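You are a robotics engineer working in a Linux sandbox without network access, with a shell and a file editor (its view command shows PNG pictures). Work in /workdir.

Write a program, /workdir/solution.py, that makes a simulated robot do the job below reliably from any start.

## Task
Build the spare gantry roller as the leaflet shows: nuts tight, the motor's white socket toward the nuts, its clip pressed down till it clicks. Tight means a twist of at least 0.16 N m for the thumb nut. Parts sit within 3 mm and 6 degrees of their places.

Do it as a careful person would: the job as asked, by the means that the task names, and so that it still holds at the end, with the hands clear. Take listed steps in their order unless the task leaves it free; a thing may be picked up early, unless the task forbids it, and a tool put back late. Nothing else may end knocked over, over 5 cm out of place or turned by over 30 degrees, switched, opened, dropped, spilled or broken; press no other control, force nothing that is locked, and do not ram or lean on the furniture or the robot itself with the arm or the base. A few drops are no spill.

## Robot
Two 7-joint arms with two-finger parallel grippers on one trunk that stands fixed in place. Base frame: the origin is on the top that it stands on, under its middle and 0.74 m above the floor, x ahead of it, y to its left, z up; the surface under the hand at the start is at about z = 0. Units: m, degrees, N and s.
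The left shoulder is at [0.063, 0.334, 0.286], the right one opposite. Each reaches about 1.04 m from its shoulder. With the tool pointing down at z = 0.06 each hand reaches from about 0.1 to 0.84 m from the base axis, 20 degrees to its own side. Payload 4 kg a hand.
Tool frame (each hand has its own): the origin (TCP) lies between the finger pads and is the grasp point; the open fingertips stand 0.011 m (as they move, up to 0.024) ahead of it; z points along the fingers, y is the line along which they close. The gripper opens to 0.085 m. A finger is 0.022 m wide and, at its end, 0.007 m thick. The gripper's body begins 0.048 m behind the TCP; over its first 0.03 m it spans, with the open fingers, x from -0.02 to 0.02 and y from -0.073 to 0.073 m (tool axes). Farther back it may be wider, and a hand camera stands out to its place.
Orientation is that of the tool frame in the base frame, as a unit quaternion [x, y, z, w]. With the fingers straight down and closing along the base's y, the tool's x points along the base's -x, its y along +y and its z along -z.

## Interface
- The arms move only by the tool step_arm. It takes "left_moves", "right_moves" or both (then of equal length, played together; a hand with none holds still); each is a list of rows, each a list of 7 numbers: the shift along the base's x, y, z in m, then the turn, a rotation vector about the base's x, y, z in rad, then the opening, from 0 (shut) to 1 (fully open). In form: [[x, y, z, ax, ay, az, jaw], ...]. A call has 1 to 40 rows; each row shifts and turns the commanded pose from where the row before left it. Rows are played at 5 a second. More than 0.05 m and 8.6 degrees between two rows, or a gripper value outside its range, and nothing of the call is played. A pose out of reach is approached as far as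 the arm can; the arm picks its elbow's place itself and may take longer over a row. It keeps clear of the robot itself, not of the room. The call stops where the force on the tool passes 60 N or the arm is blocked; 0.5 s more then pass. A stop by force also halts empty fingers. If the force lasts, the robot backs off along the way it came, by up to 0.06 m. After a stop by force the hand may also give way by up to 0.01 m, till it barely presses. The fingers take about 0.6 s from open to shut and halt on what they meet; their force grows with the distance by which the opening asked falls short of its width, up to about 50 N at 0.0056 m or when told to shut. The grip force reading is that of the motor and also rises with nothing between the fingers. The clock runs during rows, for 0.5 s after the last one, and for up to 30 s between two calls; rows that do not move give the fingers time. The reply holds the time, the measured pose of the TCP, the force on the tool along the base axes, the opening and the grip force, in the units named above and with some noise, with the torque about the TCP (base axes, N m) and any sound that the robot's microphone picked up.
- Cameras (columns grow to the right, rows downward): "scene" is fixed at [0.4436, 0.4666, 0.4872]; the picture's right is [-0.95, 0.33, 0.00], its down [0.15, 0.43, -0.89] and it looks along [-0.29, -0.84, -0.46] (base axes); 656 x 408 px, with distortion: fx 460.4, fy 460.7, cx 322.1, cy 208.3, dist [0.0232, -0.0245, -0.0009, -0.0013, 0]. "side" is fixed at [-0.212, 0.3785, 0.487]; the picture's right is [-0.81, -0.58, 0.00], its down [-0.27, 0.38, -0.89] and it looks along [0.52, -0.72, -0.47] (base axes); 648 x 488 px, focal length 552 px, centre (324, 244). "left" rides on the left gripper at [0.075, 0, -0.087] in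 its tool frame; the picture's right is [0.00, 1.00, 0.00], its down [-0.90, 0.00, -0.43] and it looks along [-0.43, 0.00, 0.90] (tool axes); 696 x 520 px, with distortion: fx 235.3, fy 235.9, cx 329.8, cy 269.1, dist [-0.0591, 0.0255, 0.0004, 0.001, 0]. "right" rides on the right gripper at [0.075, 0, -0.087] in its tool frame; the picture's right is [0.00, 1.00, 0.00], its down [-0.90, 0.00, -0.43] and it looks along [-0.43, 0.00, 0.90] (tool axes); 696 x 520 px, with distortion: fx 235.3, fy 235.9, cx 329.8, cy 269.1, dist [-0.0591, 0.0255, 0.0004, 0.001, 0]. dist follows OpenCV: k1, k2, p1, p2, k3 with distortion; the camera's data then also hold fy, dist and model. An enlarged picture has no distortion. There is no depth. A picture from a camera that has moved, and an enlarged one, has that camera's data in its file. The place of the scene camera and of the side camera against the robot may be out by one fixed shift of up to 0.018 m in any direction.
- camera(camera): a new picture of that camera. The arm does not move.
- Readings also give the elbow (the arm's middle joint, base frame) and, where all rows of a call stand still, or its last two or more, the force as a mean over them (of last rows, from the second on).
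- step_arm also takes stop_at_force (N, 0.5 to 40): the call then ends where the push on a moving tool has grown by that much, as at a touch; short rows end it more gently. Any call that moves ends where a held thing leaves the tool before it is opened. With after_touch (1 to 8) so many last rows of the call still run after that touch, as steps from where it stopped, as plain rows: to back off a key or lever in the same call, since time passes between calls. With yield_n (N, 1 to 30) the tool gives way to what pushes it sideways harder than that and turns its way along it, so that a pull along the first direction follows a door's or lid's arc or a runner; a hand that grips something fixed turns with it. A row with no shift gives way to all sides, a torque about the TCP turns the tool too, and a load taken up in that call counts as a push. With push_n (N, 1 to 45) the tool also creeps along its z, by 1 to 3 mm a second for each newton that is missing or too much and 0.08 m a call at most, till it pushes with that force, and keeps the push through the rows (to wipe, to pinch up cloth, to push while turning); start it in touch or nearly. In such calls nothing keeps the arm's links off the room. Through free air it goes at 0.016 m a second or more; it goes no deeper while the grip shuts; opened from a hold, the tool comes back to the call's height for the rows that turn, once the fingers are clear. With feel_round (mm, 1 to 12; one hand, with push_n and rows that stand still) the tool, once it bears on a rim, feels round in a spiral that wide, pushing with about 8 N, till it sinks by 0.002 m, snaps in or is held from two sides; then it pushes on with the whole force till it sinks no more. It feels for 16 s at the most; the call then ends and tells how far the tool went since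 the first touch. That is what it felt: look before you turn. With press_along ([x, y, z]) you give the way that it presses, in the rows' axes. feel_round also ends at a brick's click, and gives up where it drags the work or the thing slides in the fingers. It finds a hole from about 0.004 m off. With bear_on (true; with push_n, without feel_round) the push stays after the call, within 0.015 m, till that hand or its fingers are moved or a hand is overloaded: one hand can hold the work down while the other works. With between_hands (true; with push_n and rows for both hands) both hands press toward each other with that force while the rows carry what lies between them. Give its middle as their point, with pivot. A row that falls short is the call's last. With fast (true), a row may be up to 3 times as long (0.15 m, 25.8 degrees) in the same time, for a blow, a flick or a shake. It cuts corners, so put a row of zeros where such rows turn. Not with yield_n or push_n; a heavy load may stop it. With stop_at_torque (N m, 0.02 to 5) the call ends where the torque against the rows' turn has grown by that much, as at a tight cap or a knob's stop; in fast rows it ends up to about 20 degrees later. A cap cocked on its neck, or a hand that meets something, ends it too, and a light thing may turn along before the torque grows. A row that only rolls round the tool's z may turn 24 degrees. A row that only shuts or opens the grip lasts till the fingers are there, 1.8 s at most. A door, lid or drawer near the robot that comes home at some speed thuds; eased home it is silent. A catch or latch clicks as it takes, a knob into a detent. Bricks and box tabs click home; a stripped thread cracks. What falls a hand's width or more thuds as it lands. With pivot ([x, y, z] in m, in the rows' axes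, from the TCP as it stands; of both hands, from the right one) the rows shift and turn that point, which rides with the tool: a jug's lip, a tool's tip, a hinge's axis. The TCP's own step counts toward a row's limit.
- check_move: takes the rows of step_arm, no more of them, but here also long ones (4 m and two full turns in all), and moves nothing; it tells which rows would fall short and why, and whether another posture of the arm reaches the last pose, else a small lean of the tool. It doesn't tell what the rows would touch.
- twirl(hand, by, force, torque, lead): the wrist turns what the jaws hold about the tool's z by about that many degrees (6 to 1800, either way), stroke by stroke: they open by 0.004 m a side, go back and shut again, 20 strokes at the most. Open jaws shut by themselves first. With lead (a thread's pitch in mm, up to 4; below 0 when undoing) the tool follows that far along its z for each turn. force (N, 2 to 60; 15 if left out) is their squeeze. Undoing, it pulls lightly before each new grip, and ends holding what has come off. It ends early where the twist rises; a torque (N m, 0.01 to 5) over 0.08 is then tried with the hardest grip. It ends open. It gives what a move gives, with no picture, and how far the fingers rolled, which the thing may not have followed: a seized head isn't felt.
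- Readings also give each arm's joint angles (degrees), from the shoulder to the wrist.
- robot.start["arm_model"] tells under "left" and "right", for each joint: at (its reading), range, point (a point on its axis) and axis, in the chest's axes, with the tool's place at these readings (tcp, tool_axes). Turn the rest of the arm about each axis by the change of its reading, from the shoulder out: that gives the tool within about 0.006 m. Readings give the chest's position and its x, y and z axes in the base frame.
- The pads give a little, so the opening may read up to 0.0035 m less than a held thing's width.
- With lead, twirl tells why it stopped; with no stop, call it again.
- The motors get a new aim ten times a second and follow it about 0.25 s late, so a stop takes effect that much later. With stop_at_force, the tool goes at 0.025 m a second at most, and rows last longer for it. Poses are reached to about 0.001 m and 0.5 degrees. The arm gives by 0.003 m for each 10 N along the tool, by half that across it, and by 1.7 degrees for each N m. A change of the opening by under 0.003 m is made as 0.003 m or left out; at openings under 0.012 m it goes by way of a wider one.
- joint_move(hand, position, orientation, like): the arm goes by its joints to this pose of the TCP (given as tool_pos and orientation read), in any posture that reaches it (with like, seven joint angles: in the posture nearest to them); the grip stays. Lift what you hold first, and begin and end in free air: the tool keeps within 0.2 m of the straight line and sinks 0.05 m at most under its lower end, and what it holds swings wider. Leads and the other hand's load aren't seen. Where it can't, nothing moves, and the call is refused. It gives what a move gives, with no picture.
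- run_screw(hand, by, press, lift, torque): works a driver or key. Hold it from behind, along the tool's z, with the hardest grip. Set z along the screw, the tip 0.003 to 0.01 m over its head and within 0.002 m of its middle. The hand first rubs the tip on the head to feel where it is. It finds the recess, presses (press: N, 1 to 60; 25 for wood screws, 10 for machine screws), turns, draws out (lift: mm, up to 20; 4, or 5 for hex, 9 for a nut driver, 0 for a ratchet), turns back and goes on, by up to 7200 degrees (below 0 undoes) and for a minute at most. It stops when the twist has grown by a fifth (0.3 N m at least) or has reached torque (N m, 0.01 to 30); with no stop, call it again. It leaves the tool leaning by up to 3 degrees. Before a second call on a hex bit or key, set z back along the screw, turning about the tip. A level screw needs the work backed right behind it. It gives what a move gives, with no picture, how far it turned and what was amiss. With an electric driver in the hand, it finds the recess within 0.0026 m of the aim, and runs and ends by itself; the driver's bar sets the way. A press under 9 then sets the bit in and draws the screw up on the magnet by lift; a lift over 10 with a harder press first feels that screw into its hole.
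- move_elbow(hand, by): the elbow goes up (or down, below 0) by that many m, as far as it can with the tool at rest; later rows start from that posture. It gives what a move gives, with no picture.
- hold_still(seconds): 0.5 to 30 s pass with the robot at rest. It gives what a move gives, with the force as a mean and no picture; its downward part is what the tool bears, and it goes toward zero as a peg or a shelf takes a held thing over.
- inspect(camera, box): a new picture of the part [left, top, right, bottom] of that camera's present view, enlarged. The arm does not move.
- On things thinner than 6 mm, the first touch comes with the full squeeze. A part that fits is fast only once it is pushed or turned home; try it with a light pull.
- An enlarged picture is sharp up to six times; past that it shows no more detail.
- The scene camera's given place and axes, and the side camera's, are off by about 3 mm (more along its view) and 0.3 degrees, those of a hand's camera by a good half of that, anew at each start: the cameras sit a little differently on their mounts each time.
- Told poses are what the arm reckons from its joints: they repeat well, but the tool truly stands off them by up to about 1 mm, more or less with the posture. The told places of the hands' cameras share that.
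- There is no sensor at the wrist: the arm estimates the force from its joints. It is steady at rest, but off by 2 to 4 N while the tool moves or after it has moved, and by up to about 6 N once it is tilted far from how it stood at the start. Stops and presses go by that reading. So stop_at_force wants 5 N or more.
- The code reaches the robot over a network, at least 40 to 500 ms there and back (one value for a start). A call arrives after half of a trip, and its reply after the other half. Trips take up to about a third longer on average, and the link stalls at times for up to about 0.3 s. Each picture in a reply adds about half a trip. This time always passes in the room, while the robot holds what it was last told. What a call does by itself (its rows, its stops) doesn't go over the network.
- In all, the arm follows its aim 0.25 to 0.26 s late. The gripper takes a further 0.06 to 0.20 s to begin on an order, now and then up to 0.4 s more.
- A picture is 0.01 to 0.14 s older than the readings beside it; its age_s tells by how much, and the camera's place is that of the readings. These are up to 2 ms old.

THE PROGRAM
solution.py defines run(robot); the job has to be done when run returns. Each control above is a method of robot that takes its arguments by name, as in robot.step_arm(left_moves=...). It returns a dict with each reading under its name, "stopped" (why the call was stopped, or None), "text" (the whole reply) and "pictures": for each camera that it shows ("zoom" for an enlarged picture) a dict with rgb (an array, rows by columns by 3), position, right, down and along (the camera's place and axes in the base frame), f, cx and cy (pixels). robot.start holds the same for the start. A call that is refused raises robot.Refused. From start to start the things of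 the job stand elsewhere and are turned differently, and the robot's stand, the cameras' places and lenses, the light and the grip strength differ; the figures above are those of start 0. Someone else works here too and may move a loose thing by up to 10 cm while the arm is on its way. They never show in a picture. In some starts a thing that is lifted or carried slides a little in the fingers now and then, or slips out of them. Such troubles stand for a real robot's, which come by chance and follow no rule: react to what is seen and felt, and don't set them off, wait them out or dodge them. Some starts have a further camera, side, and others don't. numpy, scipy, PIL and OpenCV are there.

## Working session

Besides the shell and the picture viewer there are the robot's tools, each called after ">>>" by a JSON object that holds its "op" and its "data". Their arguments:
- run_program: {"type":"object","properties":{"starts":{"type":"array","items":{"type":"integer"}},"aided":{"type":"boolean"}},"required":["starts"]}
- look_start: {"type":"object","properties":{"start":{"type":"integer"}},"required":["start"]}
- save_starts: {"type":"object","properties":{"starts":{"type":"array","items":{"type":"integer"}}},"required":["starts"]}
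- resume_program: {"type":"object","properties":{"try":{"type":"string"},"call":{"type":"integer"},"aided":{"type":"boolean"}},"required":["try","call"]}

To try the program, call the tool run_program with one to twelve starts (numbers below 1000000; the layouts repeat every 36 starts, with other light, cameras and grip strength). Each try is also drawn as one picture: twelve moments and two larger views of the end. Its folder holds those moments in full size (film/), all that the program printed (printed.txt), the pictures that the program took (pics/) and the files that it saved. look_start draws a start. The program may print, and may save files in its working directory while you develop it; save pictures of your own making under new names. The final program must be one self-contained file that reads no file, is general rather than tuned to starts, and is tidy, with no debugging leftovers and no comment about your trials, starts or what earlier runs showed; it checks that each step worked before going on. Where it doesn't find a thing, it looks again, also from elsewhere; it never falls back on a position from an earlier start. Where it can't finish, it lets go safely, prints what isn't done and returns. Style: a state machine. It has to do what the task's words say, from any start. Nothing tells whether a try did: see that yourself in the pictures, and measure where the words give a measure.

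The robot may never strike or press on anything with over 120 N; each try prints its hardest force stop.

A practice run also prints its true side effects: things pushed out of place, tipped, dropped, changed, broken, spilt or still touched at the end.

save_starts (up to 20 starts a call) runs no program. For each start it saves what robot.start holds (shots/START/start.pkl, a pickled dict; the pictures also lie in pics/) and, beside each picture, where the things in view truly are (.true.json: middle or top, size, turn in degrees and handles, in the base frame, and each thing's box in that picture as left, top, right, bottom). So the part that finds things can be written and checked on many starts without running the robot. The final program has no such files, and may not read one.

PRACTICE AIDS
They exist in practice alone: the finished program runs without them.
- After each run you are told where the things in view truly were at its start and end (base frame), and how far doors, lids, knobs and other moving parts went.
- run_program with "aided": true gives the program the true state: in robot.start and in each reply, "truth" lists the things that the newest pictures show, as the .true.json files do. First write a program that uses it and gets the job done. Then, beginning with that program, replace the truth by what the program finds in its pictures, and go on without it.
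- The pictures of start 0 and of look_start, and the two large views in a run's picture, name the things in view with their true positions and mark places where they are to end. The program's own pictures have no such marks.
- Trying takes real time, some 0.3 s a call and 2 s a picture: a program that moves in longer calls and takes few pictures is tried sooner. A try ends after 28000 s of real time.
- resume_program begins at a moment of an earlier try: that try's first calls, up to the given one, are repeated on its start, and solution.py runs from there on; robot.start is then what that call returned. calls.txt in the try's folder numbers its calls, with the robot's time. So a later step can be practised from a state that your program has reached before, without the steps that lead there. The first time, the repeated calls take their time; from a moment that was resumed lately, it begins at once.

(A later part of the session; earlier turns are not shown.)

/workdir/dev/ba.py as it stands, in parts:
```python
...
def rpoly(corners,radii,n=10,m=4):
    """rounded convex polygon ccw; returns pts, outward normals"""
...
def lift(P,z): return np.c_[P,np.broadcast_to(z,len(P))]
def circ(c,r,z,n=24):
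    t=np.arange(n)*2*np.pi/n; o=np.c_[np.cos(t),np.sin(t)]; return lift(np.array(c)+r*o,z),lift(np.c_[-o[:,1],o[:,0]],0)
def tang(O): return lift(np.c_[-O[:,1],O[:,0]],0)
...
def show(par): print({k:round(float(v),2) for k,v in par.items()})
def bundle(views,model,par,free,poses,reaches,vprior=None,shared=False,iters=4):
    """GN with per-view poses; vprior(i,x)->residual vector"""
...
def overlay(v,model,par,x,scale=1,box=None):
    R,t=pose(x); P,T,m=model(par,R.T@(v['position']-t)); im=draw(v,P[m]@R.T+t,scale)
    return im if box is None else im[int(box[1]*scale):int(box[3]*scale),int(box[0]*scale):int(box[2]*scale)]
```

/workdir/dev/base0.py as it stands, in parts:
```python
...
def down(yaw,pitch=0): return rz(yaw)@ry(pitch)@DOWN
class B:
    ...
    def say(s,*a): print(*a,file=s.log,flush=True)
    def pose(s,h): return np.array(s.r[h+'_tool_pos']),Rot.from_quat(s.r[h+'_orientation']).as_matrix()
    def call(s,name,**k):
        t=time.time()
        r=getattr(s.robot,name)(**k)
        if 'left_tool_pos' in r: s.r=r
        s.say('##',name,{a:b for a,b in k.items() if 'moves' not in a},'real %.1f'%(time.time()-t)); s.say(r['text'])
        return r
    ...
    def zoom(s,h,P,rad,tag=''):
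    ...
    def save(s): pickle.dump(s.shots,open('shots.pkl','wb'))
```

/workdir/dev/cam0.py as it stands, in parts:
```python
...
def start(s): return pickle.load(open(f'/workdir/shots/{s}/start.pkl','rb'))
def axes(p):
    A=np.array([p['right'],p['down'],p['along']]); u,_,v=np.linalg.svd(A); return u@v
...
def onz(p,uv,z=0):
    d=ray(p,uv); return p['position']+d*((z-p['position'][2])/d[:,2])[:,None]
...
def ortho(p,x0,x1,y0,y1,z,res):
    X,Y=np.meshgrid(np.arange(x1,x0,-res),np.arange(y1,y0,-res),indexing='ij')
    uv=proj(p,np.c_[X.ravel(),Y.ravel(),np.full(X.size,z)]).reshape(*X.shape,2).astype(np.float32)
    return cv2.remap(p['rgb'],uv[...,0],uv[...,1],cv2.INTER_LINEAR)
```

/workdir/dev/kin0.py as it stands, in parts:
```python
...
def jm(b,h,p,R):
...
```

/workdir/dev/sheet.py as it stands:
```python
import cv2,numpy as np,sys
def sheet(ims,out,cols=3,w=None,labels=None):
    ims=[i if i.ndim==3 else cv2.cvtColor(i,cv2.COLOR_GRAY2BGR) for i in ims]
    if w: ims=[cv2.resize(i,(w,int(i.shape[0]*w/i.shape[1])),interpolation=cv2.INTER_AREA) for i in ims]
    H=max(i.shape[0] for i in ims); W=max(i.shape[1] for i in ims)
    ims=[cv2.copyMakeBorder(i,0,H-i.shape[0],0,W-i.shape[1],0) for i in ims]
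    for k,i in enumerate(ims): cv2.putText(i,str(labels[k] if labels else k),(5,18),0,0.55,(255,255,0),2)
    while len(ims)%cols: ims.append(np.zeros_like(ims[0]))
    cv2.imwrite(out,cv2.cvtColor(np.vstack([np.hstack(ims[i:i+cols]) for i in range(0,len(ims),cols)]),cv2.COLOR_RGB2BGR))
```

View /workdir/view/a.png

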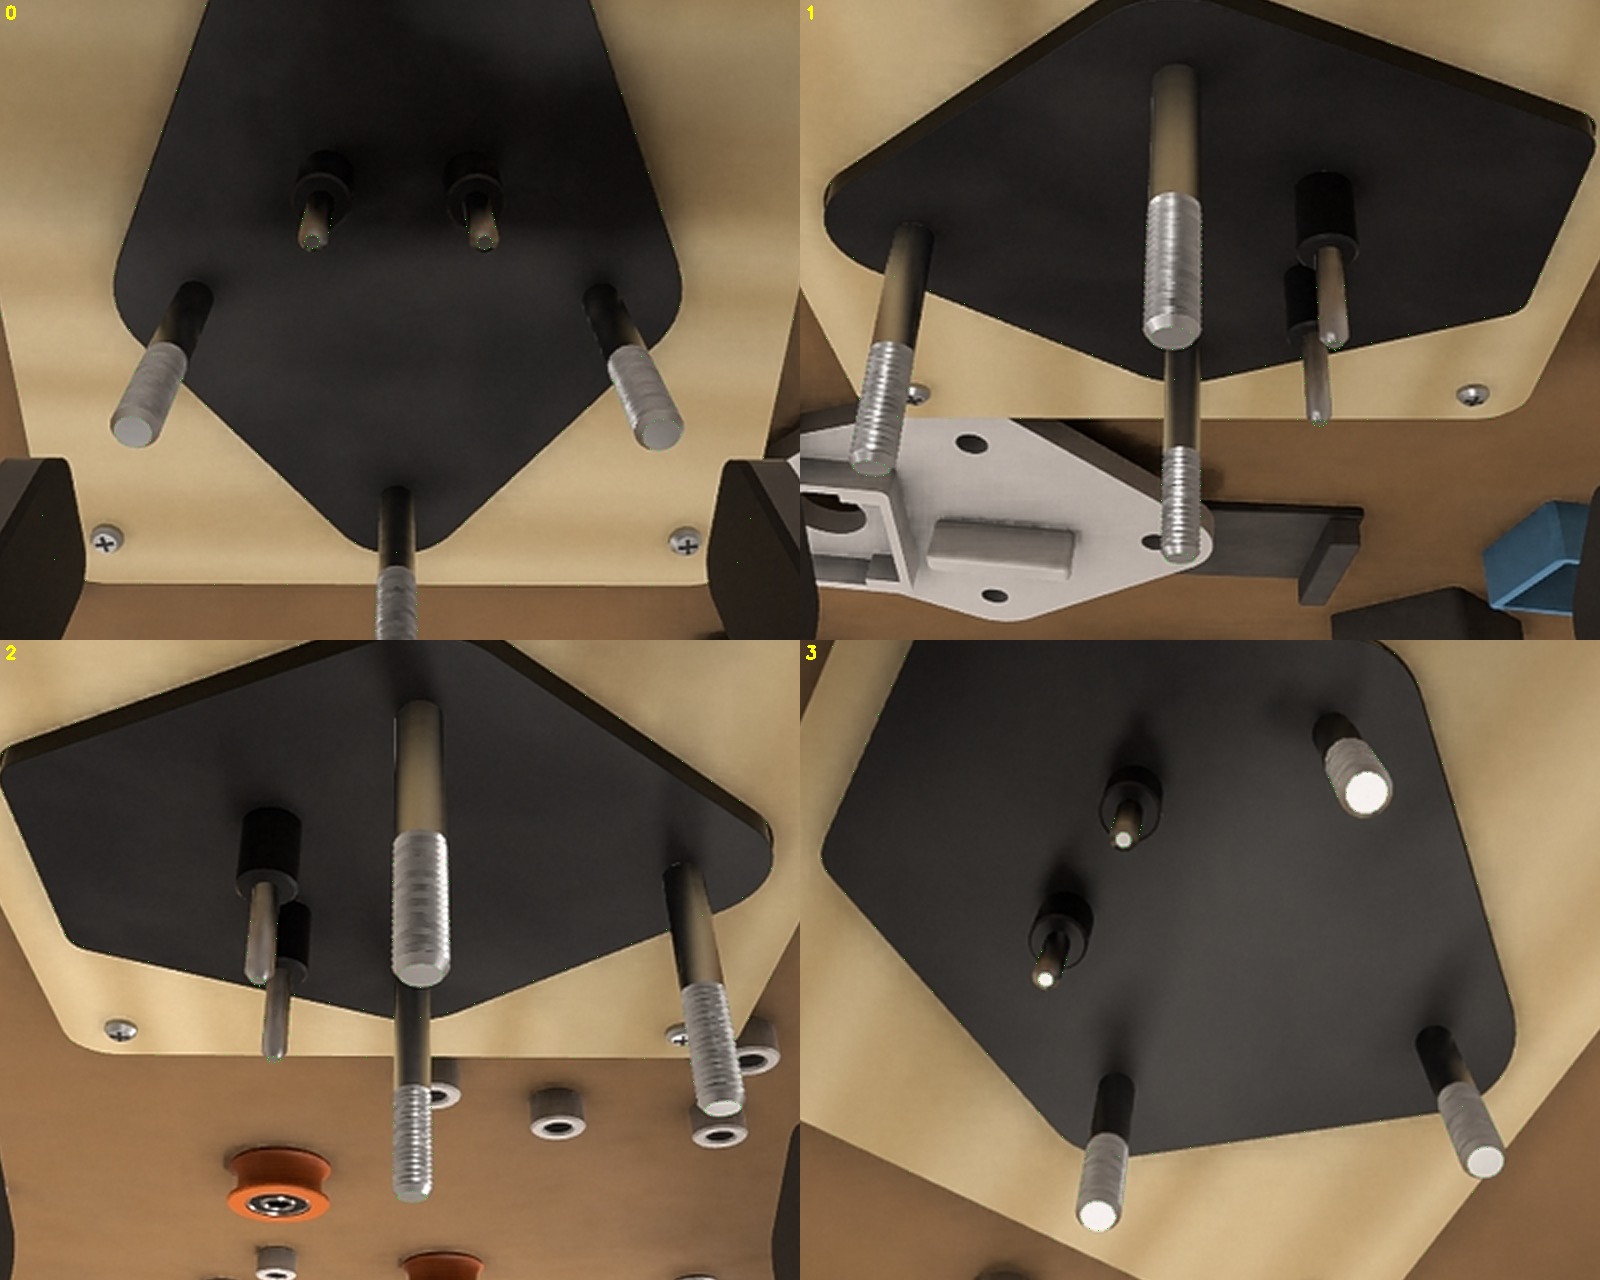

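```bash
cd /workdir
cat > dev/m4.py <<'E'
from ba import *
HE={'left':np.array([0.2946,-4.0806,-2.4045,-2.4405,0.4792,-3.1623])/1000,'right':np.array([0.2648,0.9522,1.1861,1.5069,-0.0918,2.9043])/1000}
def fix(v):
    v=dict(v); e=HE[v['hand']]; A=axes(v).T; v['position']=v['position']+A@e[:3]; A=A@Rot.from_rotvec(e[3:]).as_matrix()
    v['right'],v['down'],v['along']=A.T; return v
S=[fix(s) for s in pickle.load(open('runs/005_start7/shots.pkl','rb'))]
if __name__=='__main__':
    print([(i,s['tag']) for i,s in enumerate(S) if s['tag']!='jig'])
    sheet([s['rgb'] for s in S if s['tag']=='plate'],'view/a.png',2)
    sheet([(255*(s['rgb']/255)**0.6).astype(np.uint8) for s in S if s['tag']=='motor'],'view/b.png',2)
E
python3 dev/m4.py
```

```text
[(1, 'full'), (9, 'full'), (17, 'full'), (25, 'full'), (32, 'plate'), (33, 'plate'), (34, 'plate'), (35, 'plate'), (36, 'motor'), (37, 'motor'), (38, 'motor'), (39, 'motor'), (40, 'clip'), (41, 'clip'), (42, 'clip'), (43, 'clip')]
```

View /workdir/view/a.png

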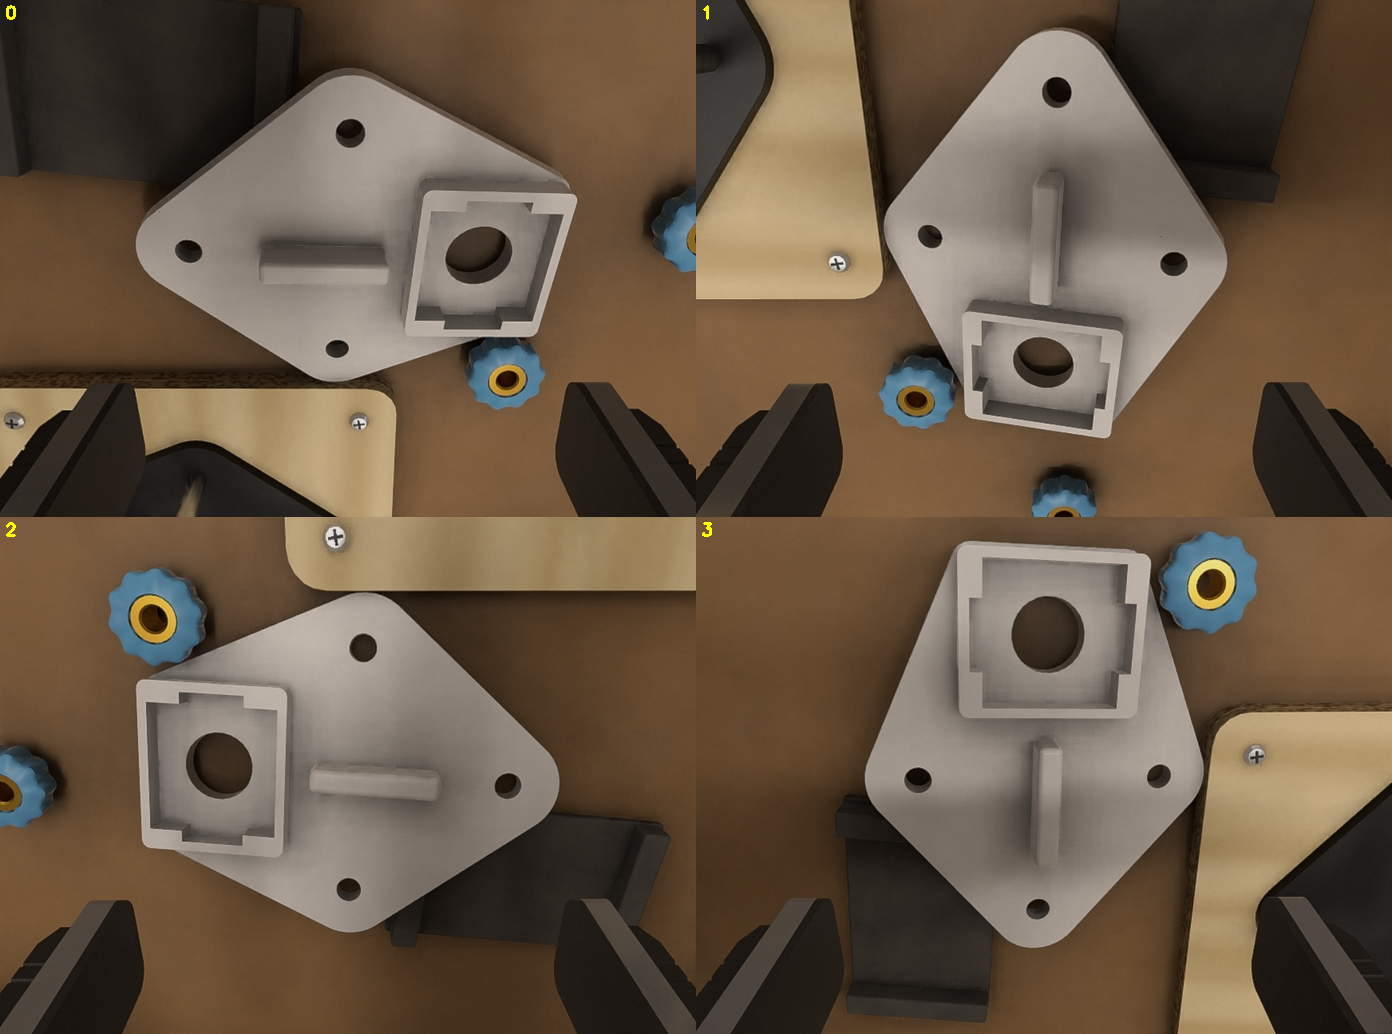

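View /workdir/view/b.png

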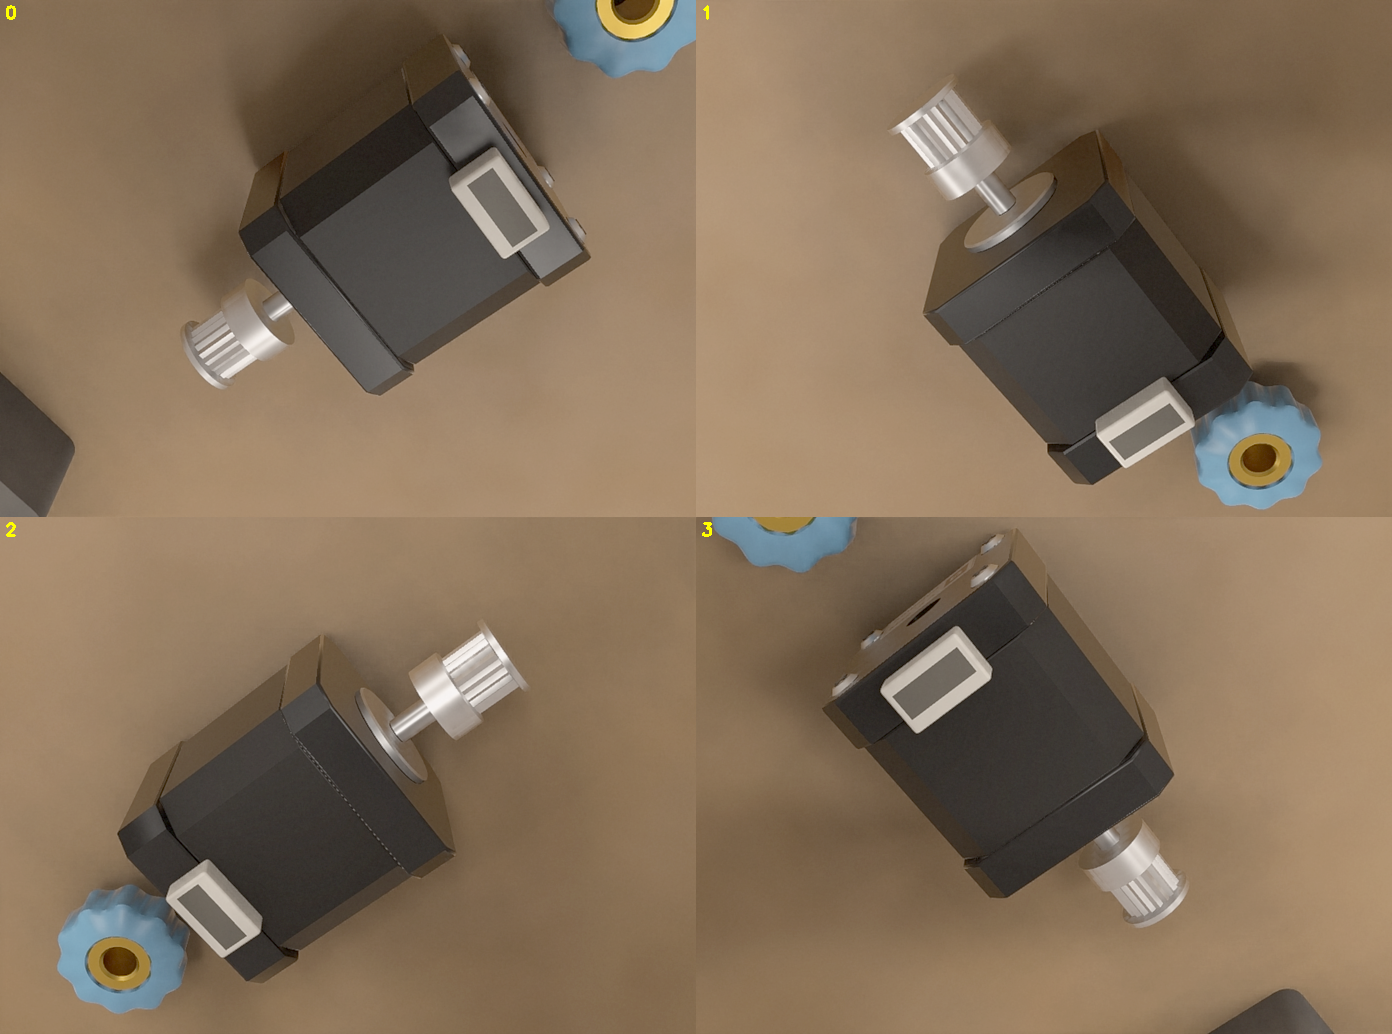

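```bash
cd /workdir; cat > dev/m5.py <<'E'
from m4 import *
off=[(0,0),(696,0),(0,517),(696,517)]
def T(base,*o):
    P,e=tri([(S[base+k],np.array(uv)-off[k]) for k,uv in enumerate(o) if uv]); return P
ap=T(32,(188,251),(1057,92),(508,786),(1038,909)); h1=T(32,(350,133),(1174,264),(349,889),(918,780)); h2=T(32,(337,349),(930,236),(363,648),(1159,776))
o=(h1+h2)/2; x=(o-ap)/np.linalg.norm(o-ap); z=np.cross(x,h1-h2); z*=np.sign(z[2])/np.linalg.norm(z); R=np.c_[x,np.cross(z,x),z]
f=lambda P:((P-o)@R*1000).round(1)
print(o,f(ap),f(h1),f(h2))
print('big',f(T(32,(479,255),(1043,362),(219,765),(1048,634))))
print('rib',f(T(32,(262,273),(1047,176),(437,789),(1046,862))),f(T(32,(386,273),(1041,302),(312,779),(1048,744))))
print('inner',f(T(32,(435,200),(1111,334),(275,843),(969,702))),f(T(32,(559,204),(1105,427),(146,833),(969,560))),f(T(32,(529,325),(975,411),(147,701),(1137,568))))
print('slot',f(T(32,(468,201),(1109,363),None,(968,672))),f(T(32,(467,212),(1101,362),(247,832),(977,672))),f(T(32,(531,214),(1099,408),(183,830),(977,605))))
print('floor',f(T(32,None,(1104,343),(279,832),(978,701))))
def prism(P,O,z0,z1,cam):
    face=((cam[:2]-P)*O).sum(1)>0; return lift(P,np.where(face,z0,z1)),tang(O)
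def seg(a,b,n=5):
    a=np.array(a,float);b=np.array(b,float); t=((np.arange(n)+.5)/n)[:,None]; return a+(b-a)*t,np.tile((b-a)/np.linalg.norm(b-a),(n,1))
par=dict(by=42,ax=51.5,rh=4.4,mx=46,rm=10,fx=73.5,fy=28,sx=-2.6,sy=61.3,nx=-78,rf=6,rs=17,rn=17,t=8,zw=10,ox=26,oy=28,ix=22,iy=22,sl=11,sd=25,ro=3,r0=-26,r1=14,rw=4,zr=14)
def model(p,cam):
    cam=cam*1000
    P,O=rpoly([(p['fx'],p['fy']),(p['sx'],p['sy']),(p['nx'],0),(p['sx'],-p['sy']),(p['fx'],-p['fy'])],[p['rf'],p['rs'],p['rn'],p['rs'],p['rf']],8,3)
    a=prism(P,O,-p['t'],0,cam); out=[(a[0][6:-14],a[1][6:-14])]
    for c in ((0,p['by']),(0,-p['by']),(-p['ax'],0)): out.append(circ(c,p['rh'],0,16))
    out.append(circ((p['mx'],0),p['rm'],0,24)); m=p['mx']; z=p['zw']
    for s in (1,-1):
        out+=[seg((m+s*p['ox'],-22,z),(m+s*p['ox'],22,z),8),seg((m-20,s*p['oy'],z),(m+20,s*p['oy'],z),8),seg((m+s*p['ix'],-20,z),(m+s*p['ix'],20,z),8),seg((m-9,s*p['sd'],z),(m+9,s*p['sd'],z))]
        for k in(1,-1): out+=[seg((m+k*13,s*p['iy'],z),(m+k*20,s*p['iy'],z),3),seg((m+k*p['sl'],s*22.8,z),(m+k*p['sl'],s*24.2,z),2)]
    P=np.vstack([o[0] for o in out])/1000; T=np.vstack([o[1] for o in out]); return P,T,np.ones(len(P),bool)
x0=[np.r_[o,Rot.from_matrix(R).as_rotvec()]]
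par,X=bundle(S[32:36],model,par,[],x0,[6,4],shared=True)
free=[k for k in par if k not in('by','ro','r0','r1','rw','zr','rf','fx')]
par,X=bundle(S[32:36],model,par,free,list(X)*4,[5,4,3,2,2],vprior=lambda i,x:(x-X[0])*np.r_[[3000]*3,[500]*3]); show(par); print(X)
ims=[overlay(S[32+i],model,par,X[i]) for i in (0,3)]
# motor
c=lambda *o:T(36,*o)
a=c((250,243),(1107,181),(452,853),None); 
pts=dict(capF1=c((255,252),(1092,192),(438,862),(1163,789)),capF2=c((372,387),(934,319),(307,694),(1017,888)),capR1=c((474,91),(1239,381),(267,977),(1003,569)),capR2=c((584,248),(1093,482),(131,847),(833,712)),
 sock1=c((497,148),(1194,424),(236,956),(960,626)),sock2=c((548,226),(1127,466),(167,899),(881,686)),sock3=c((452,182),(1163,378),(262,924),(991,675)),sock4=c((505,259),(1097,430),(208,860),(917,732)),tip=c((205,356),(922,104),(504,655),(1163,902)))
o=(pts['capF1']+pts['capF2'])/2; zz=(pts['capR1']+pts['capR2'])/2-o; zz[2]=0; zz/=np.linalg.norm(zz); R=np.c_[[0,0,1],np.cross(zz,[0,0,1]),zz]; o[2]=0.021
for k,v in pts.items(): print(k,((v-o)@R*1000).round(1))
pickle.dump((o,R),open('dev/motor0.pkl','wb'))
sheet(ims+[ortho(S[40+i],0.35,0.44,-0.27,-0.18,0.02,0.00015) for i in (0,1)],'view/a.png',2)
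E
python3 dev/m5.py
```

```text
[ 0.2208 -0.1732  0.0187] [-51.5   0.   -0. ] [-0.  41.9  0. ] [  0.  -41.9   0. ]
big [47.5 -0.1 -0.9]
rib [-27.4  -0.4  10.3] [14.  -0.  10.9]
inner [26.7 24.4  6.3] [68.3 24.7  7.3] [ 67.4 -23.   10.1]
slot [36.7 25.3  9.5] [36.5 21.7  8.6] [56.6 22.2 10.3]
floor [26.9 21.6  7.9]
reach 6 n 718 med 1.021
reach 4 n 677 med 0.846
reach 5 n 711 med 0.272
reach 4 n 698 med 0.263
reach 3 n 692 med 0.25
reach 2 n 672 med 0.217
reach 2 n 669 med 0.219
{'by': 42.0, 'ax': 51.33, 'rh': 4.31, 'mx': 45.6, 'rm': 10.27, 'fx': 73.5, 'fy': 27.97, 'sx': -2.62, 'sy': 61.65, 'nx': -78.01, 'rf': 6.0, 'rs': 17.26, 'rn': 17.06, 't': 8.14, 'zw': 9.65, 'ox': 26.16, 'oy': 28.46, 'ix': 23.0, 'iy': 21.35, 'sl': 11.96, 'sd': 25.16, 'ro': 3.0, 'r0': -26.0, 'r1': 14.0, 'rw': 4.0, 'zr': 14.0}
[[ 0.2205 -0.1732  0.0188 -0.1357  0.2563  3.0744]
 [ 0.2207 -0.1735  0.0188 -0.1363  0.2565  3.0755]
 [ 0.221  -0.1731  0.0188 -0.1366  0.2566  3.0766]
 [ 0.221  -0.173   0.0189 -0.136   0.2563  3.0759]]
capF1 [16.4 -9.3 -1. ]
capF2 [34.8  9.3  1. ]
capR1 [12.7 -8.2 46.3]
capR2 [37.2  8.2 42.7]
sock1 [21.1 -3.7 44.3]
sock2 [32.4  4.1 43. ]
sock3 [19.3 -3.7 34.9]
sock4 [31.6  4.2 33.6]
tip [  1.9  -1.3 -29.3]
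```

View /workdir/view/a.png

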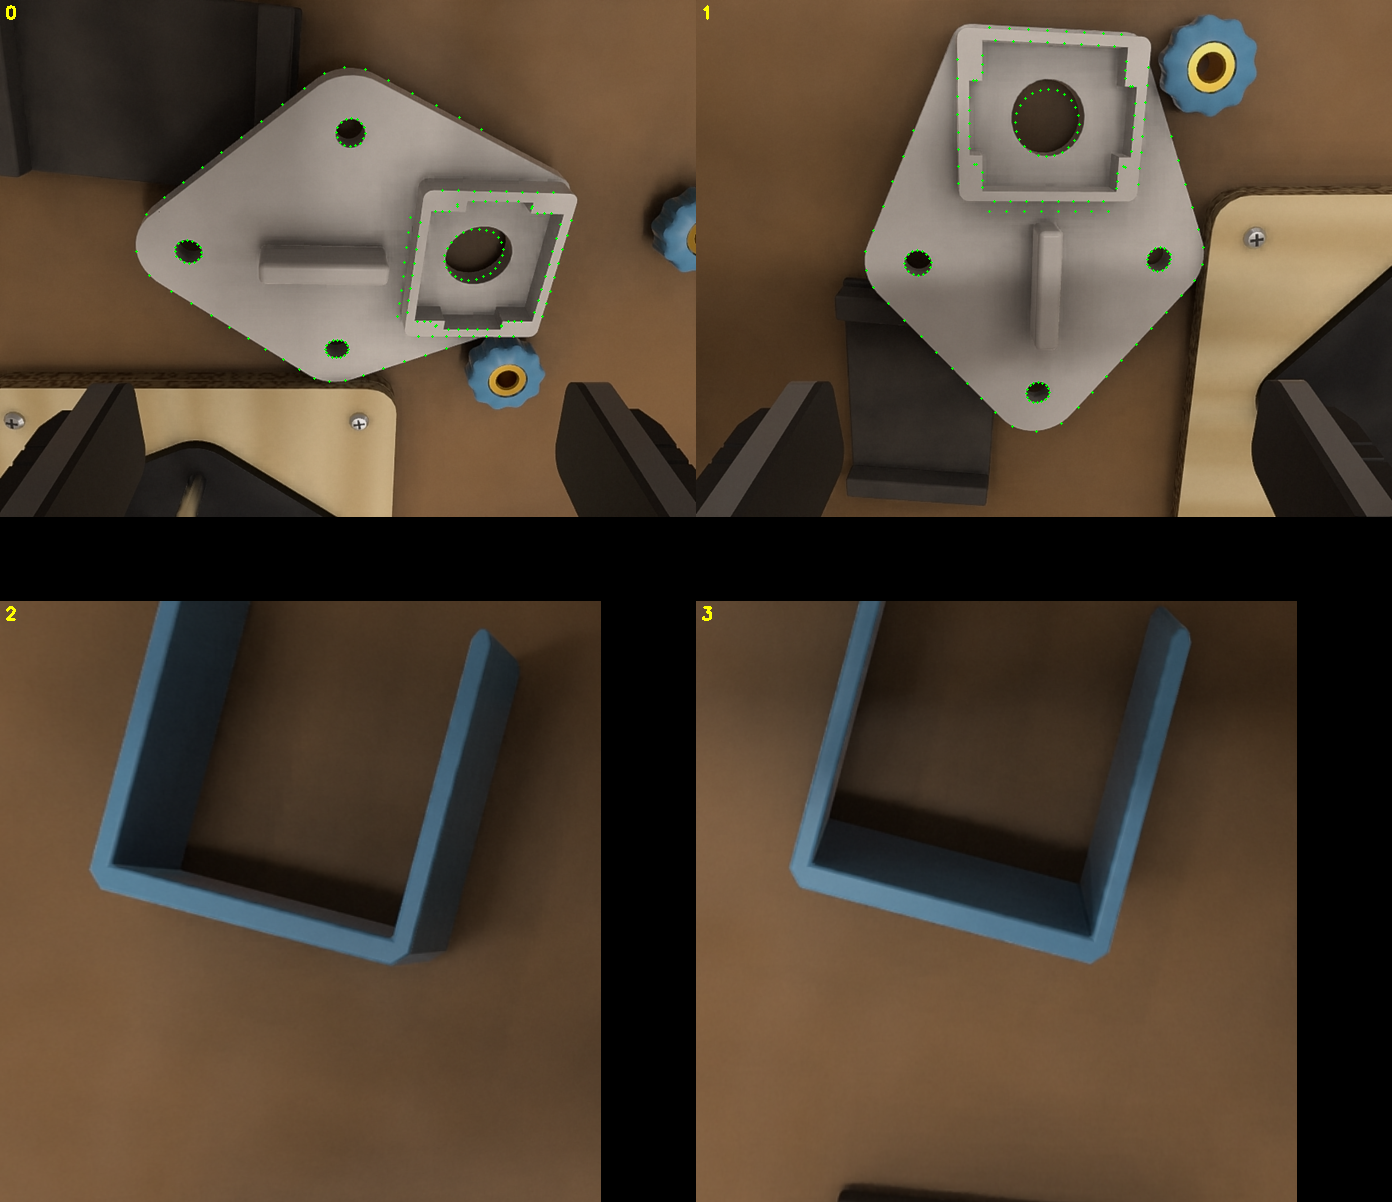

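```bash
cd /workdir; python3 - <<'E'
s=open('dev/m5.py').read()
s=s.replace("mx=46,rm=10,","mx=47.5,rm=11.5,").replace("zw=10,ox=26,oy=28,ix=22,iy=22,sl=11,sd=25","zw=10,ox=25.5,oy=28.4,ix=21.5,iy=21.5,sl=10.3,sd=25")
s=s[:s.index('# motor')]
s=s.replace("print('","0 and print('")
s+='''
# motor: body frame z along shaft toward the rear, origin at the front face, socket on -x
def octa(h,c): return np.array([(h,h-c),(h-c,h),(-h+c,h),(-h,h-c),(-h,-h+c),(-h+c,-h),(h-c,-h),(h,-h+c)])
def prism_edges(V,z0,z1,cam,n=4,ends=(1,1),sil=False):
    out=[];m=[];N=len(V); vis=[]
    for i in range(N):
        a,b=V[i],V[(i+1)%N]; o=np.array([b[1]-a[1],a[0]-b[0]]); vis.append((cam[:2]-a)@o>0)
    for i in range(N):
        a,b=V[i],V[(i+1)%N]; k=n if i%2 else 1
        for z,cv,e in((z0,cam[2]<z0,ends[0]),(z1,cam[2]>z1,ends[1])):
            if e: out.append(seg((*a,z),(*b,z),k)); m.append([vis[i] or cv]*k)
        out.append(seg((*a,z0+1),(*a,z1-1),3)); m.append([vis[i]!=vis[i-1]]*3)
    return out,m
from ba import *
def sides(c,r,zs,cam):
    d=cam[:2]-c; L=np.linalg.norm(d); u=d/L; v=np.array([-u[1],u[0]]); P=[]
    for s in(1,-1): P+= [[*(c+r*(s*v*np.sqrt(1-(r/L)**2)+u*r/L)),z] for z in zs]
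    return np.array(P),np.tile([0,0,1.],(len(P),1))
def mmodel(p,cam):
    cam=cam*1000; out=[];m=[]
    for a in ((octa(p['h'],p['c']),0,p['z1'],cam,5,(1,0)),(octa(p['h'],p['c']),p['z2'],p['L'],cam,5,(0,1)),(octa(p['hm'],p['cm']),p['z1']+4,p['z2']-4,cam,5,(0,0))):
        o,k=prism_edges(*a); out+=o; m+=k
    x=-p['sx']
    for a,b in(((x,-5,p['s0']),(x,5,p['s0'])),((x,-5,p['s1']),(x,5,p['s1'])),((x,p['sw'],p['s0']+2),(x,p['sw'],p['s1']-2)),((x,-p['sw'],p['s0']+2),(x,-p['sw'],p['s1']-2))):
        out.append(seg(a,b,5)); m.append([True]*5)
    out.append(sides(np.zeros(2),p['rp'],np.linspace(-17,-12,4),cam)); m.append([True]*8)
    o=circ((0,0),p['rp'],-p['tip'],24); out.append(o); m.append(o[0][:,0]<-2)
    o=circ((0,0),p['rb'],-p['zb'],24); out.append(o); m.append((o[0][:,0]<-2)&(cam[2]<-10))
    return np.vstack([o[0] for o in out])/1000,np.vstack([o[1] for o in out]),np.concatenate(m).astype(bool)
mp=dict(h=21,c=3.5,z1=9,z2=36,L=45,hm=20.7,cm=6,sx=27,s0=33.5,s1=43,sw=8,rp=8,tip=29.5,rb=11,zb=2)
o,R=pickle.load(open('dev/motor0.pkl','rb'))
a=onz(S[36],[(255,252),(372,387),(474,91),(584,248)],0.042); o=(a[0]+a[1])/2; zz=(a[2]+a[3])/2-o; print('len',np.linalg.norm(zz),np.linalg.norm(a[0]-a[1])); zz/=np.linalg.norm(zz); o[2]=0.021
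R=np.c_[[0,0,-1],np.cross(zz,[0,0,-1]),zz]
x0=[np.r_[o,Rot.from_matrix(R).as_rotvec()]]
mp,X=bundle(S[36:40],mmodel,mp,['L','tip'],x0,[12,8],shared=True)
mp,X=bundle(S[36:40],mmodel,mp,[k for k in mp if k not in('z1','z2')],list(X)*4,[8,6,4,3,2],vprior=lambda i,x:(x-X[0])*np.r_[[3000]*3,[500]*3]); show(mp); print(X)
ims+=[overlay(S[36+i],mmodel,mp,X[i]) for i in (1,3)]
# clip: z along the legs (0 at the tips), y across the legs, x across the strip
def cmodel(p,cam):
    cam=cam*1000; o,i,H,B,w=p['o'],p['i'],p['H'],p['B'],p['w']; out=[]
    for (a,b,n) in (((o,3),(o,H-3),(1,0)),((-o,3),(-o,H-3),(-1,0)),((i,3),(i,B-12),(-1,0)),((-i,3),(-i,B-12),(1,0)),((-o+3,H),(o-3,H),(0,1)),((-10,B),(10,B),(0,-1))):
        x=-w if (cam[1:]-a)@n>0 else w; out.append(seg((x,*a),(x,*b),8))
    for s in(1,-1): out.append(seg((-w+2,s*(o+i)/2,0),(w-2,s*(o+i)/2,0),4) if cam[2]<0 and 0 else seg((w,s*((o+i)/2-.3),0),(w,s*((o+i)/2+.3),0),2))
    P=np.vstack([o[0] for o in out])/1000; return P,np.vstack([o[1] for o in out]),np.ones(len(P),bool)
cp=dict(o=24.4,i=21.4,H=50,B=46,w=10)
f=lambda u,v:np.array([0.44-(v-601)*0.00015,-0.18-u*0.00015,0.01])
a,b,c=f(112,864),f(395,937),f(483,630); zz=(b-c); y=(a-b)/np.linalg.norm(a-b); zz-=y*(zz@y); print('clip',np.linalg.norm(zz),np.linalg.norm(a-b)); L=np.linalg.norm(zz); zz/=L
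R=np.c_[[0,0,1],np.cross(zz,[0,0,1]),zz]; cp['B']=L*1000; cp['H']=L*1000+4
x0=[np.r_[(a+b)/2-zz*L,Rot.from_matrix(R).as_rotvec()]]
cp,X=bundle(S[40:44],cmodel,cp,list(cp),x0,[10,6,4,3,2],shared=True); show(cp); print(X)
ims+=[overlay(S[40+i],cmodel,cp,X[0]) for i in (1,3)]
sheet(ims,'view/a.png',3,w=600)
'''
open('dev/m6.py','w').write(s)
E
python3 dev/m6.py | grep -v reach
```

```text
[ 0.2208 -0.1732  0.0187] [-51.5   0.   -0. ] [-0.  41.9  0. ] [  0.  -41.9   0. ]
{'by': 42.0, 'ax': 51.32, 'rh': 4.31, 'mx': 47.33, 'rm': 11.61, 'fx': 73.5, 'fy': 28.03, 'sx': -2.61, 'sy': 61.68, 'nx': -77.98, 'rf': 6.0, 'rs': 17.43, 'rn': 17.02, 't': 8.57, 'zw': 9.24, 'ox': 24.65, 'oy': 28.51, 'ix': 21.53, 'iy': 21.42, 'sl': 10.53, 'sd': 25.21, 'ro': 3.0, 'r0': -26.0, 'r1': 14.0, 'rw': 4.0, 'zr': 14.0}
[[ 0.2205 -0.173   0.0187 -0.1328  0.2586  3.0739]
 [ 0.2207 -0.1735  0.0188 -0.1335  0.2587  3.0752]
 [ 0.221  -0.1732  0.0186 -0.134   0.2587  3.0772]
 [ 0.2212 -0.173   0.0188 -0.1333  0.2586  3.0755]]
len 0.0464585267563239 0.03424305547386285
{'h': 20.81, 'c': 2.7, 'z1': 9.0, 'z2': 36.0, 'L': 47.73, 'hm': 20.54, 'cm': 4.99, 'sx': 26.86, 's0': 33.27, 's1': 43.21, 'sw': 7.96, 'rp': 7.83, 'tip': 28.18, 'rb': 10.73, 'zb': 0.49}
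[[ 0.2795 -0.365   0.0219  1.8589  0.6191 -1.8413]
 [ 0.2797 -0.3653  0.0216  1.8585  0.6187 -1.841 ]
 [ 0.2799 -0.3649  0.0217  1.8579  0.6192 -1.8401]
 [ 0.2798 -0.365   0.022   1.8576  0.6196 -1.8409]]
clip 0.04788742413929088 0.04383953695010931
{'o': 24.65, 'i': 21.77, 'H': 52.19, 'B': 48.36, 'w': 9.85}
[[ 0.4419 -0.2303  0.0111 -0.2029 -1.5712 -0.2035]]
```

View /workdir/view/a.png

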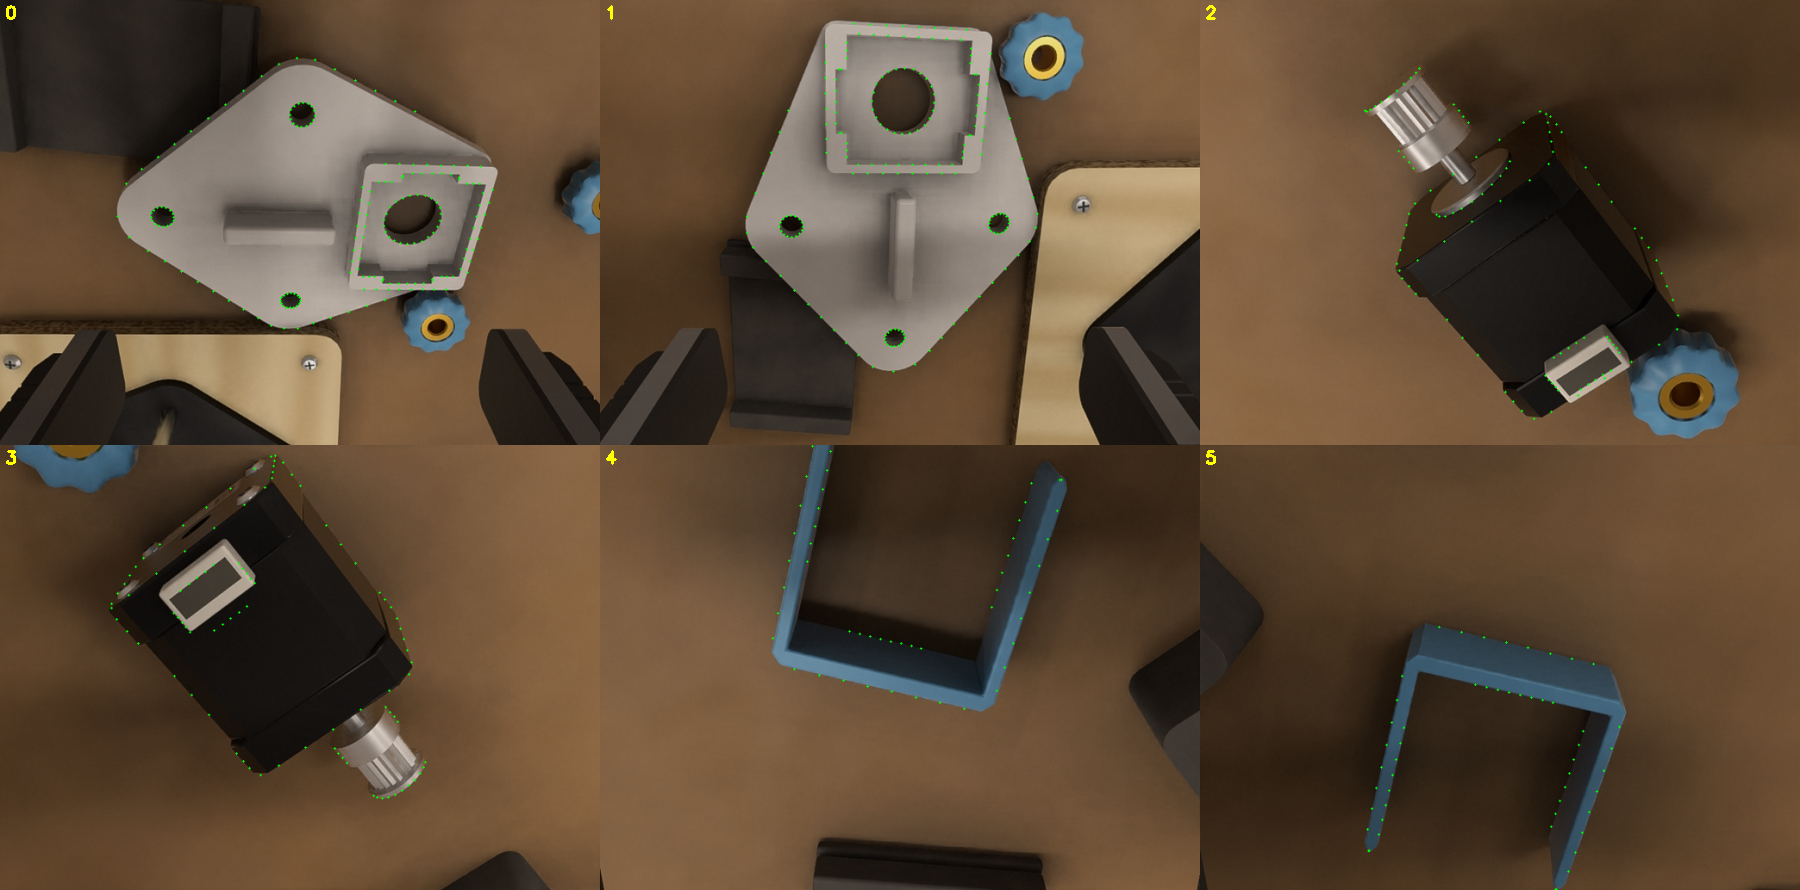

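```bash
cd /workdir
cat dev/base0.py dev/kin0.py > solution.py; cat >> solution.py <<'E'
def run(robot):
    b=B(robot)
    T=robot.start['truth']; T=T['things'] if isinstance(T,dict) else T
    def snap(h,P,rad,tag):
        b.call('hold_still',seconds=0.6); b.zoom(h,np.array(P),rad,tag)
    def full(h,tag): b.shots.append(dict(b.call('camera',camera=h)['pictures'][h],tag=tag,hand=h,tool=b.pose(h),other=b.pose('left'),gap=b.r['left_finger_gap']))
    jm(b,'right',np.array([0.33,-0.42,0.3]),down(180))
    jm(b,'left',np.array([0.33,0.0,0.33]),down(180))
    jm(b,'right',np.array([0.33,-0.2,0.27]),down(90,-64.5))
    for yaw in(180,90):
      jm(b,'left',np.array([0.33,0.05,0.27]),down(yaw))
      for j in ((1,) if yaw==180 else (1,0.6,0.25,0,1)):
        b.call('step_arm',left_moves=[[0,0,0,0,0,0,j]]*3); b.call('hold_still',seconds=0.6); b.say('GAP',j,b.r['left_finger_gap'])
        full('right','grip')
        b.zoom('right',np.array([0.33,0.05,0.31]),0.085,'gripz'); b.shots[-1].update(other=b.pose('left'))
        if yaw==90: b.zoom('left',np.array([0.33,0.05,0.26]),0.045,'fingers'); b.shots[-1]['gap']=b.r['left_finger_gap']
    jm(b,'left',np.array([0.33,0.45,0.33]),down(180))
    h='right'
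    J=np.array([0.29,-0.03,0.04])
    for yaw,z in((180,.15),(90,.15),(0,.15),(180,.25),(270,.15)):
        jm(b,h,np.array([J[0],J[1],z]),down(yaw)); snap(h,J,0.1,'jig')
    for name,near in(('thumb nut',(0.3,-0.25)),('stepper motor',(0.3,-0.3)),('spacer',(0.3,0.15)),('belt idler',(0.3,0.15)),('grooved wheel',(0.3,0.15))):
        P=min([np.array(t['centre']) for t in T if t['name']==name],key=lambda c:np.linalg.norm(c[:2]-near)); b.say('PART',name,P)
        top=2*P[2]
        jm(b,h,np.array([P[0],P[1],0.2]),down(180))
        for yaw,pitch in((180,0),(180,-35),(90,0),(180,20)):
            R=down(yaw,pitch)
            if jm(b,h,P+[0,0,0.05]-R[:,2]*(top/2+0.03),R): snap(h,P,0.06 if top>0.05 else 0.02,name)
        jm(b,h,np.array([P[0],P[1],0.2]),down(180))
    for y in(0.2,-0.1,-0.4):
        jm(b,h,np.array([0.36,y,0.33]),down(180,10)); b.call('hold_still',seconds=0.6); full(h,'survey')
    b.save()
E
grep -o '"name": "[a-z ]*", "centre": [^]]*' shots/15/pics/000_scene.true.json | cut -c9- | tr '\n' ' '
```

```text
"spacer", "centre": [0.278, 0.284, 0.005 "spacer", "centre": [0.236, 0.187, 0.005 "grooved wheel", "centre": [0.288, 0.126, 0.007 "spacer", "centre": [0.34, 0.221, 0.005 "spacer", "centre": [0.391, -0.124, 0.005 "grooved wheel", "centre": [0.102, 0.019, 0.007 "spacer", "centre": [0.409, 0.101, 0.005 "spacer", "centre": [0.189, 0.064, 0.005 "grooved wheel", "centre": [0.385, 0.285, 0.007 "belt idler", "centre": [0.11, 0.251, 0.006 "belt idler", "centre": [0.363, 0.11, 0.006 "motor plate", "centre": [0.299, -0.19, 0.025 "stepper motor", "centre": [0.337, -0.344, 0.038 "thumb nut", "centre": [0.232, -0.313, 0.009 "thumb nut", "centre": [0.453, -0.43, 0.009 "thumb nut", "centre": [0.501, -0.319, 0.009 
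```

>>> {"op": "run_program", "data": {"starts": [15], "aided": true}}

```text
start 15: the program crashed; ended at 122 s after 51 calls; force stops 0; side effects: none; picture: runs/006_start15/film.png
truly, at the start (base frame, m): spacer middle [0.278, 0.284, 0.005], turned -25.0 degrees; spacer middle [0.236, 0.187, 0.005], turned 17.0 degrees; grooved wheel middle [0.288, 0.126, 0.007], turned 128.0 degrees; spacer middle [0.34, 0.221, 0.005], turned 128.0 degrees; spacer middle [0.391, -0.124, 0.005], turned -153.0 degrees; grooved wheel middle [0.102, 0.019, 0.007], turned 11.0 degrees; spacer middle [0.409, 0.101, 0.005], turned 84.0 degrees; spacer middle [0.189, 0.064, 0.005], turned -3.0 degrees; grooved wheel middle [0.385, 0.285, 0.007], turned 160.0 degrees; belt idler middle [0.11, 0.251, 0.006], turned 77.0 degrees; belt idler middle [0.363, 0.11, 0.006], turned 1.0 degrees; motor plate middle [0.299, -0.19, 0.025], turned -178.0 degrees; stepper motor middle [0.337, -0.344, 0.038], turned 51.0 degrees; thumb nut middle [0.232, -0.313, 0.009], turned -133.0 degrees; thumb nut middle [0.453, -0.43, 0.009], turned -84.0 degrees; thumb nut middle [0.501, -0.319, 0.009], turned 21.0 degrees
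truly, at the end (base frame, m): spacer middle [0.278, 0.284, 0.005], turned -25.0 degrees; spacer middle [0.236, 0.187, 0.005], turned 17.0 degrees; grooved wheel middle [0.288, 0.126, 0.007], turned 128.0 degrees; spacer middle [0.34, 0.221, 0.005], turned 128.0 degrees; spacer middle [0.391, -0.124, 0.005], turned -153.0 degrees; grooved wheel middle [0.102, 0.019, 0.007], turned 11.0 degrees; spacer middle [0.409, 0.101, 0.005], turned 84.0 degrees; spacer middle [0.189, 0.064, 0.005], turned -3.0 degrees; grooved wheel middle [0.385, 0.285, 0.007], turned 160.0 degrees; belt idler middle [0.11, 0.251, 0.006], turned 77.0 degrees; belt idler middle [0.363, 0.11, 0.006], turned 1.0 degrees; motor plate middle [0.299, -0.19, 0.025], turned -178.0 degrees; stepper motor middle [0.337, -0.344, 0.038], turned 51.0 degrees; thumb nut middle [0.232, -0.313, 0.009], turned -133.0 degrees; thumb nut middle [0.453, -0.43, 0.009], turned -84.0 degrees; thumb nut middle [0.501, -0.319, 0.009], turned 21.0 degrees
Traceback (most recent call last):
  File "solution.py", line 132, in run
    if jm(b,h,P+[0,0,0.05]-R[:,2]*(top/2+0.03),R): snap(h,P,0.06 if top>0.05 else 0.02,name)
       ~~^^^^^^^^^^^^^^^^^^^^^^^^^^^^^^^^^^^^^^^^
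  File "solution.py", line 97, in jm
    q=Q[cost.argmin()]; t=b.r['time_s']
        ~~~~~~~~~~~^^
ValueError: attempt to get argmin of an empty sequence
```

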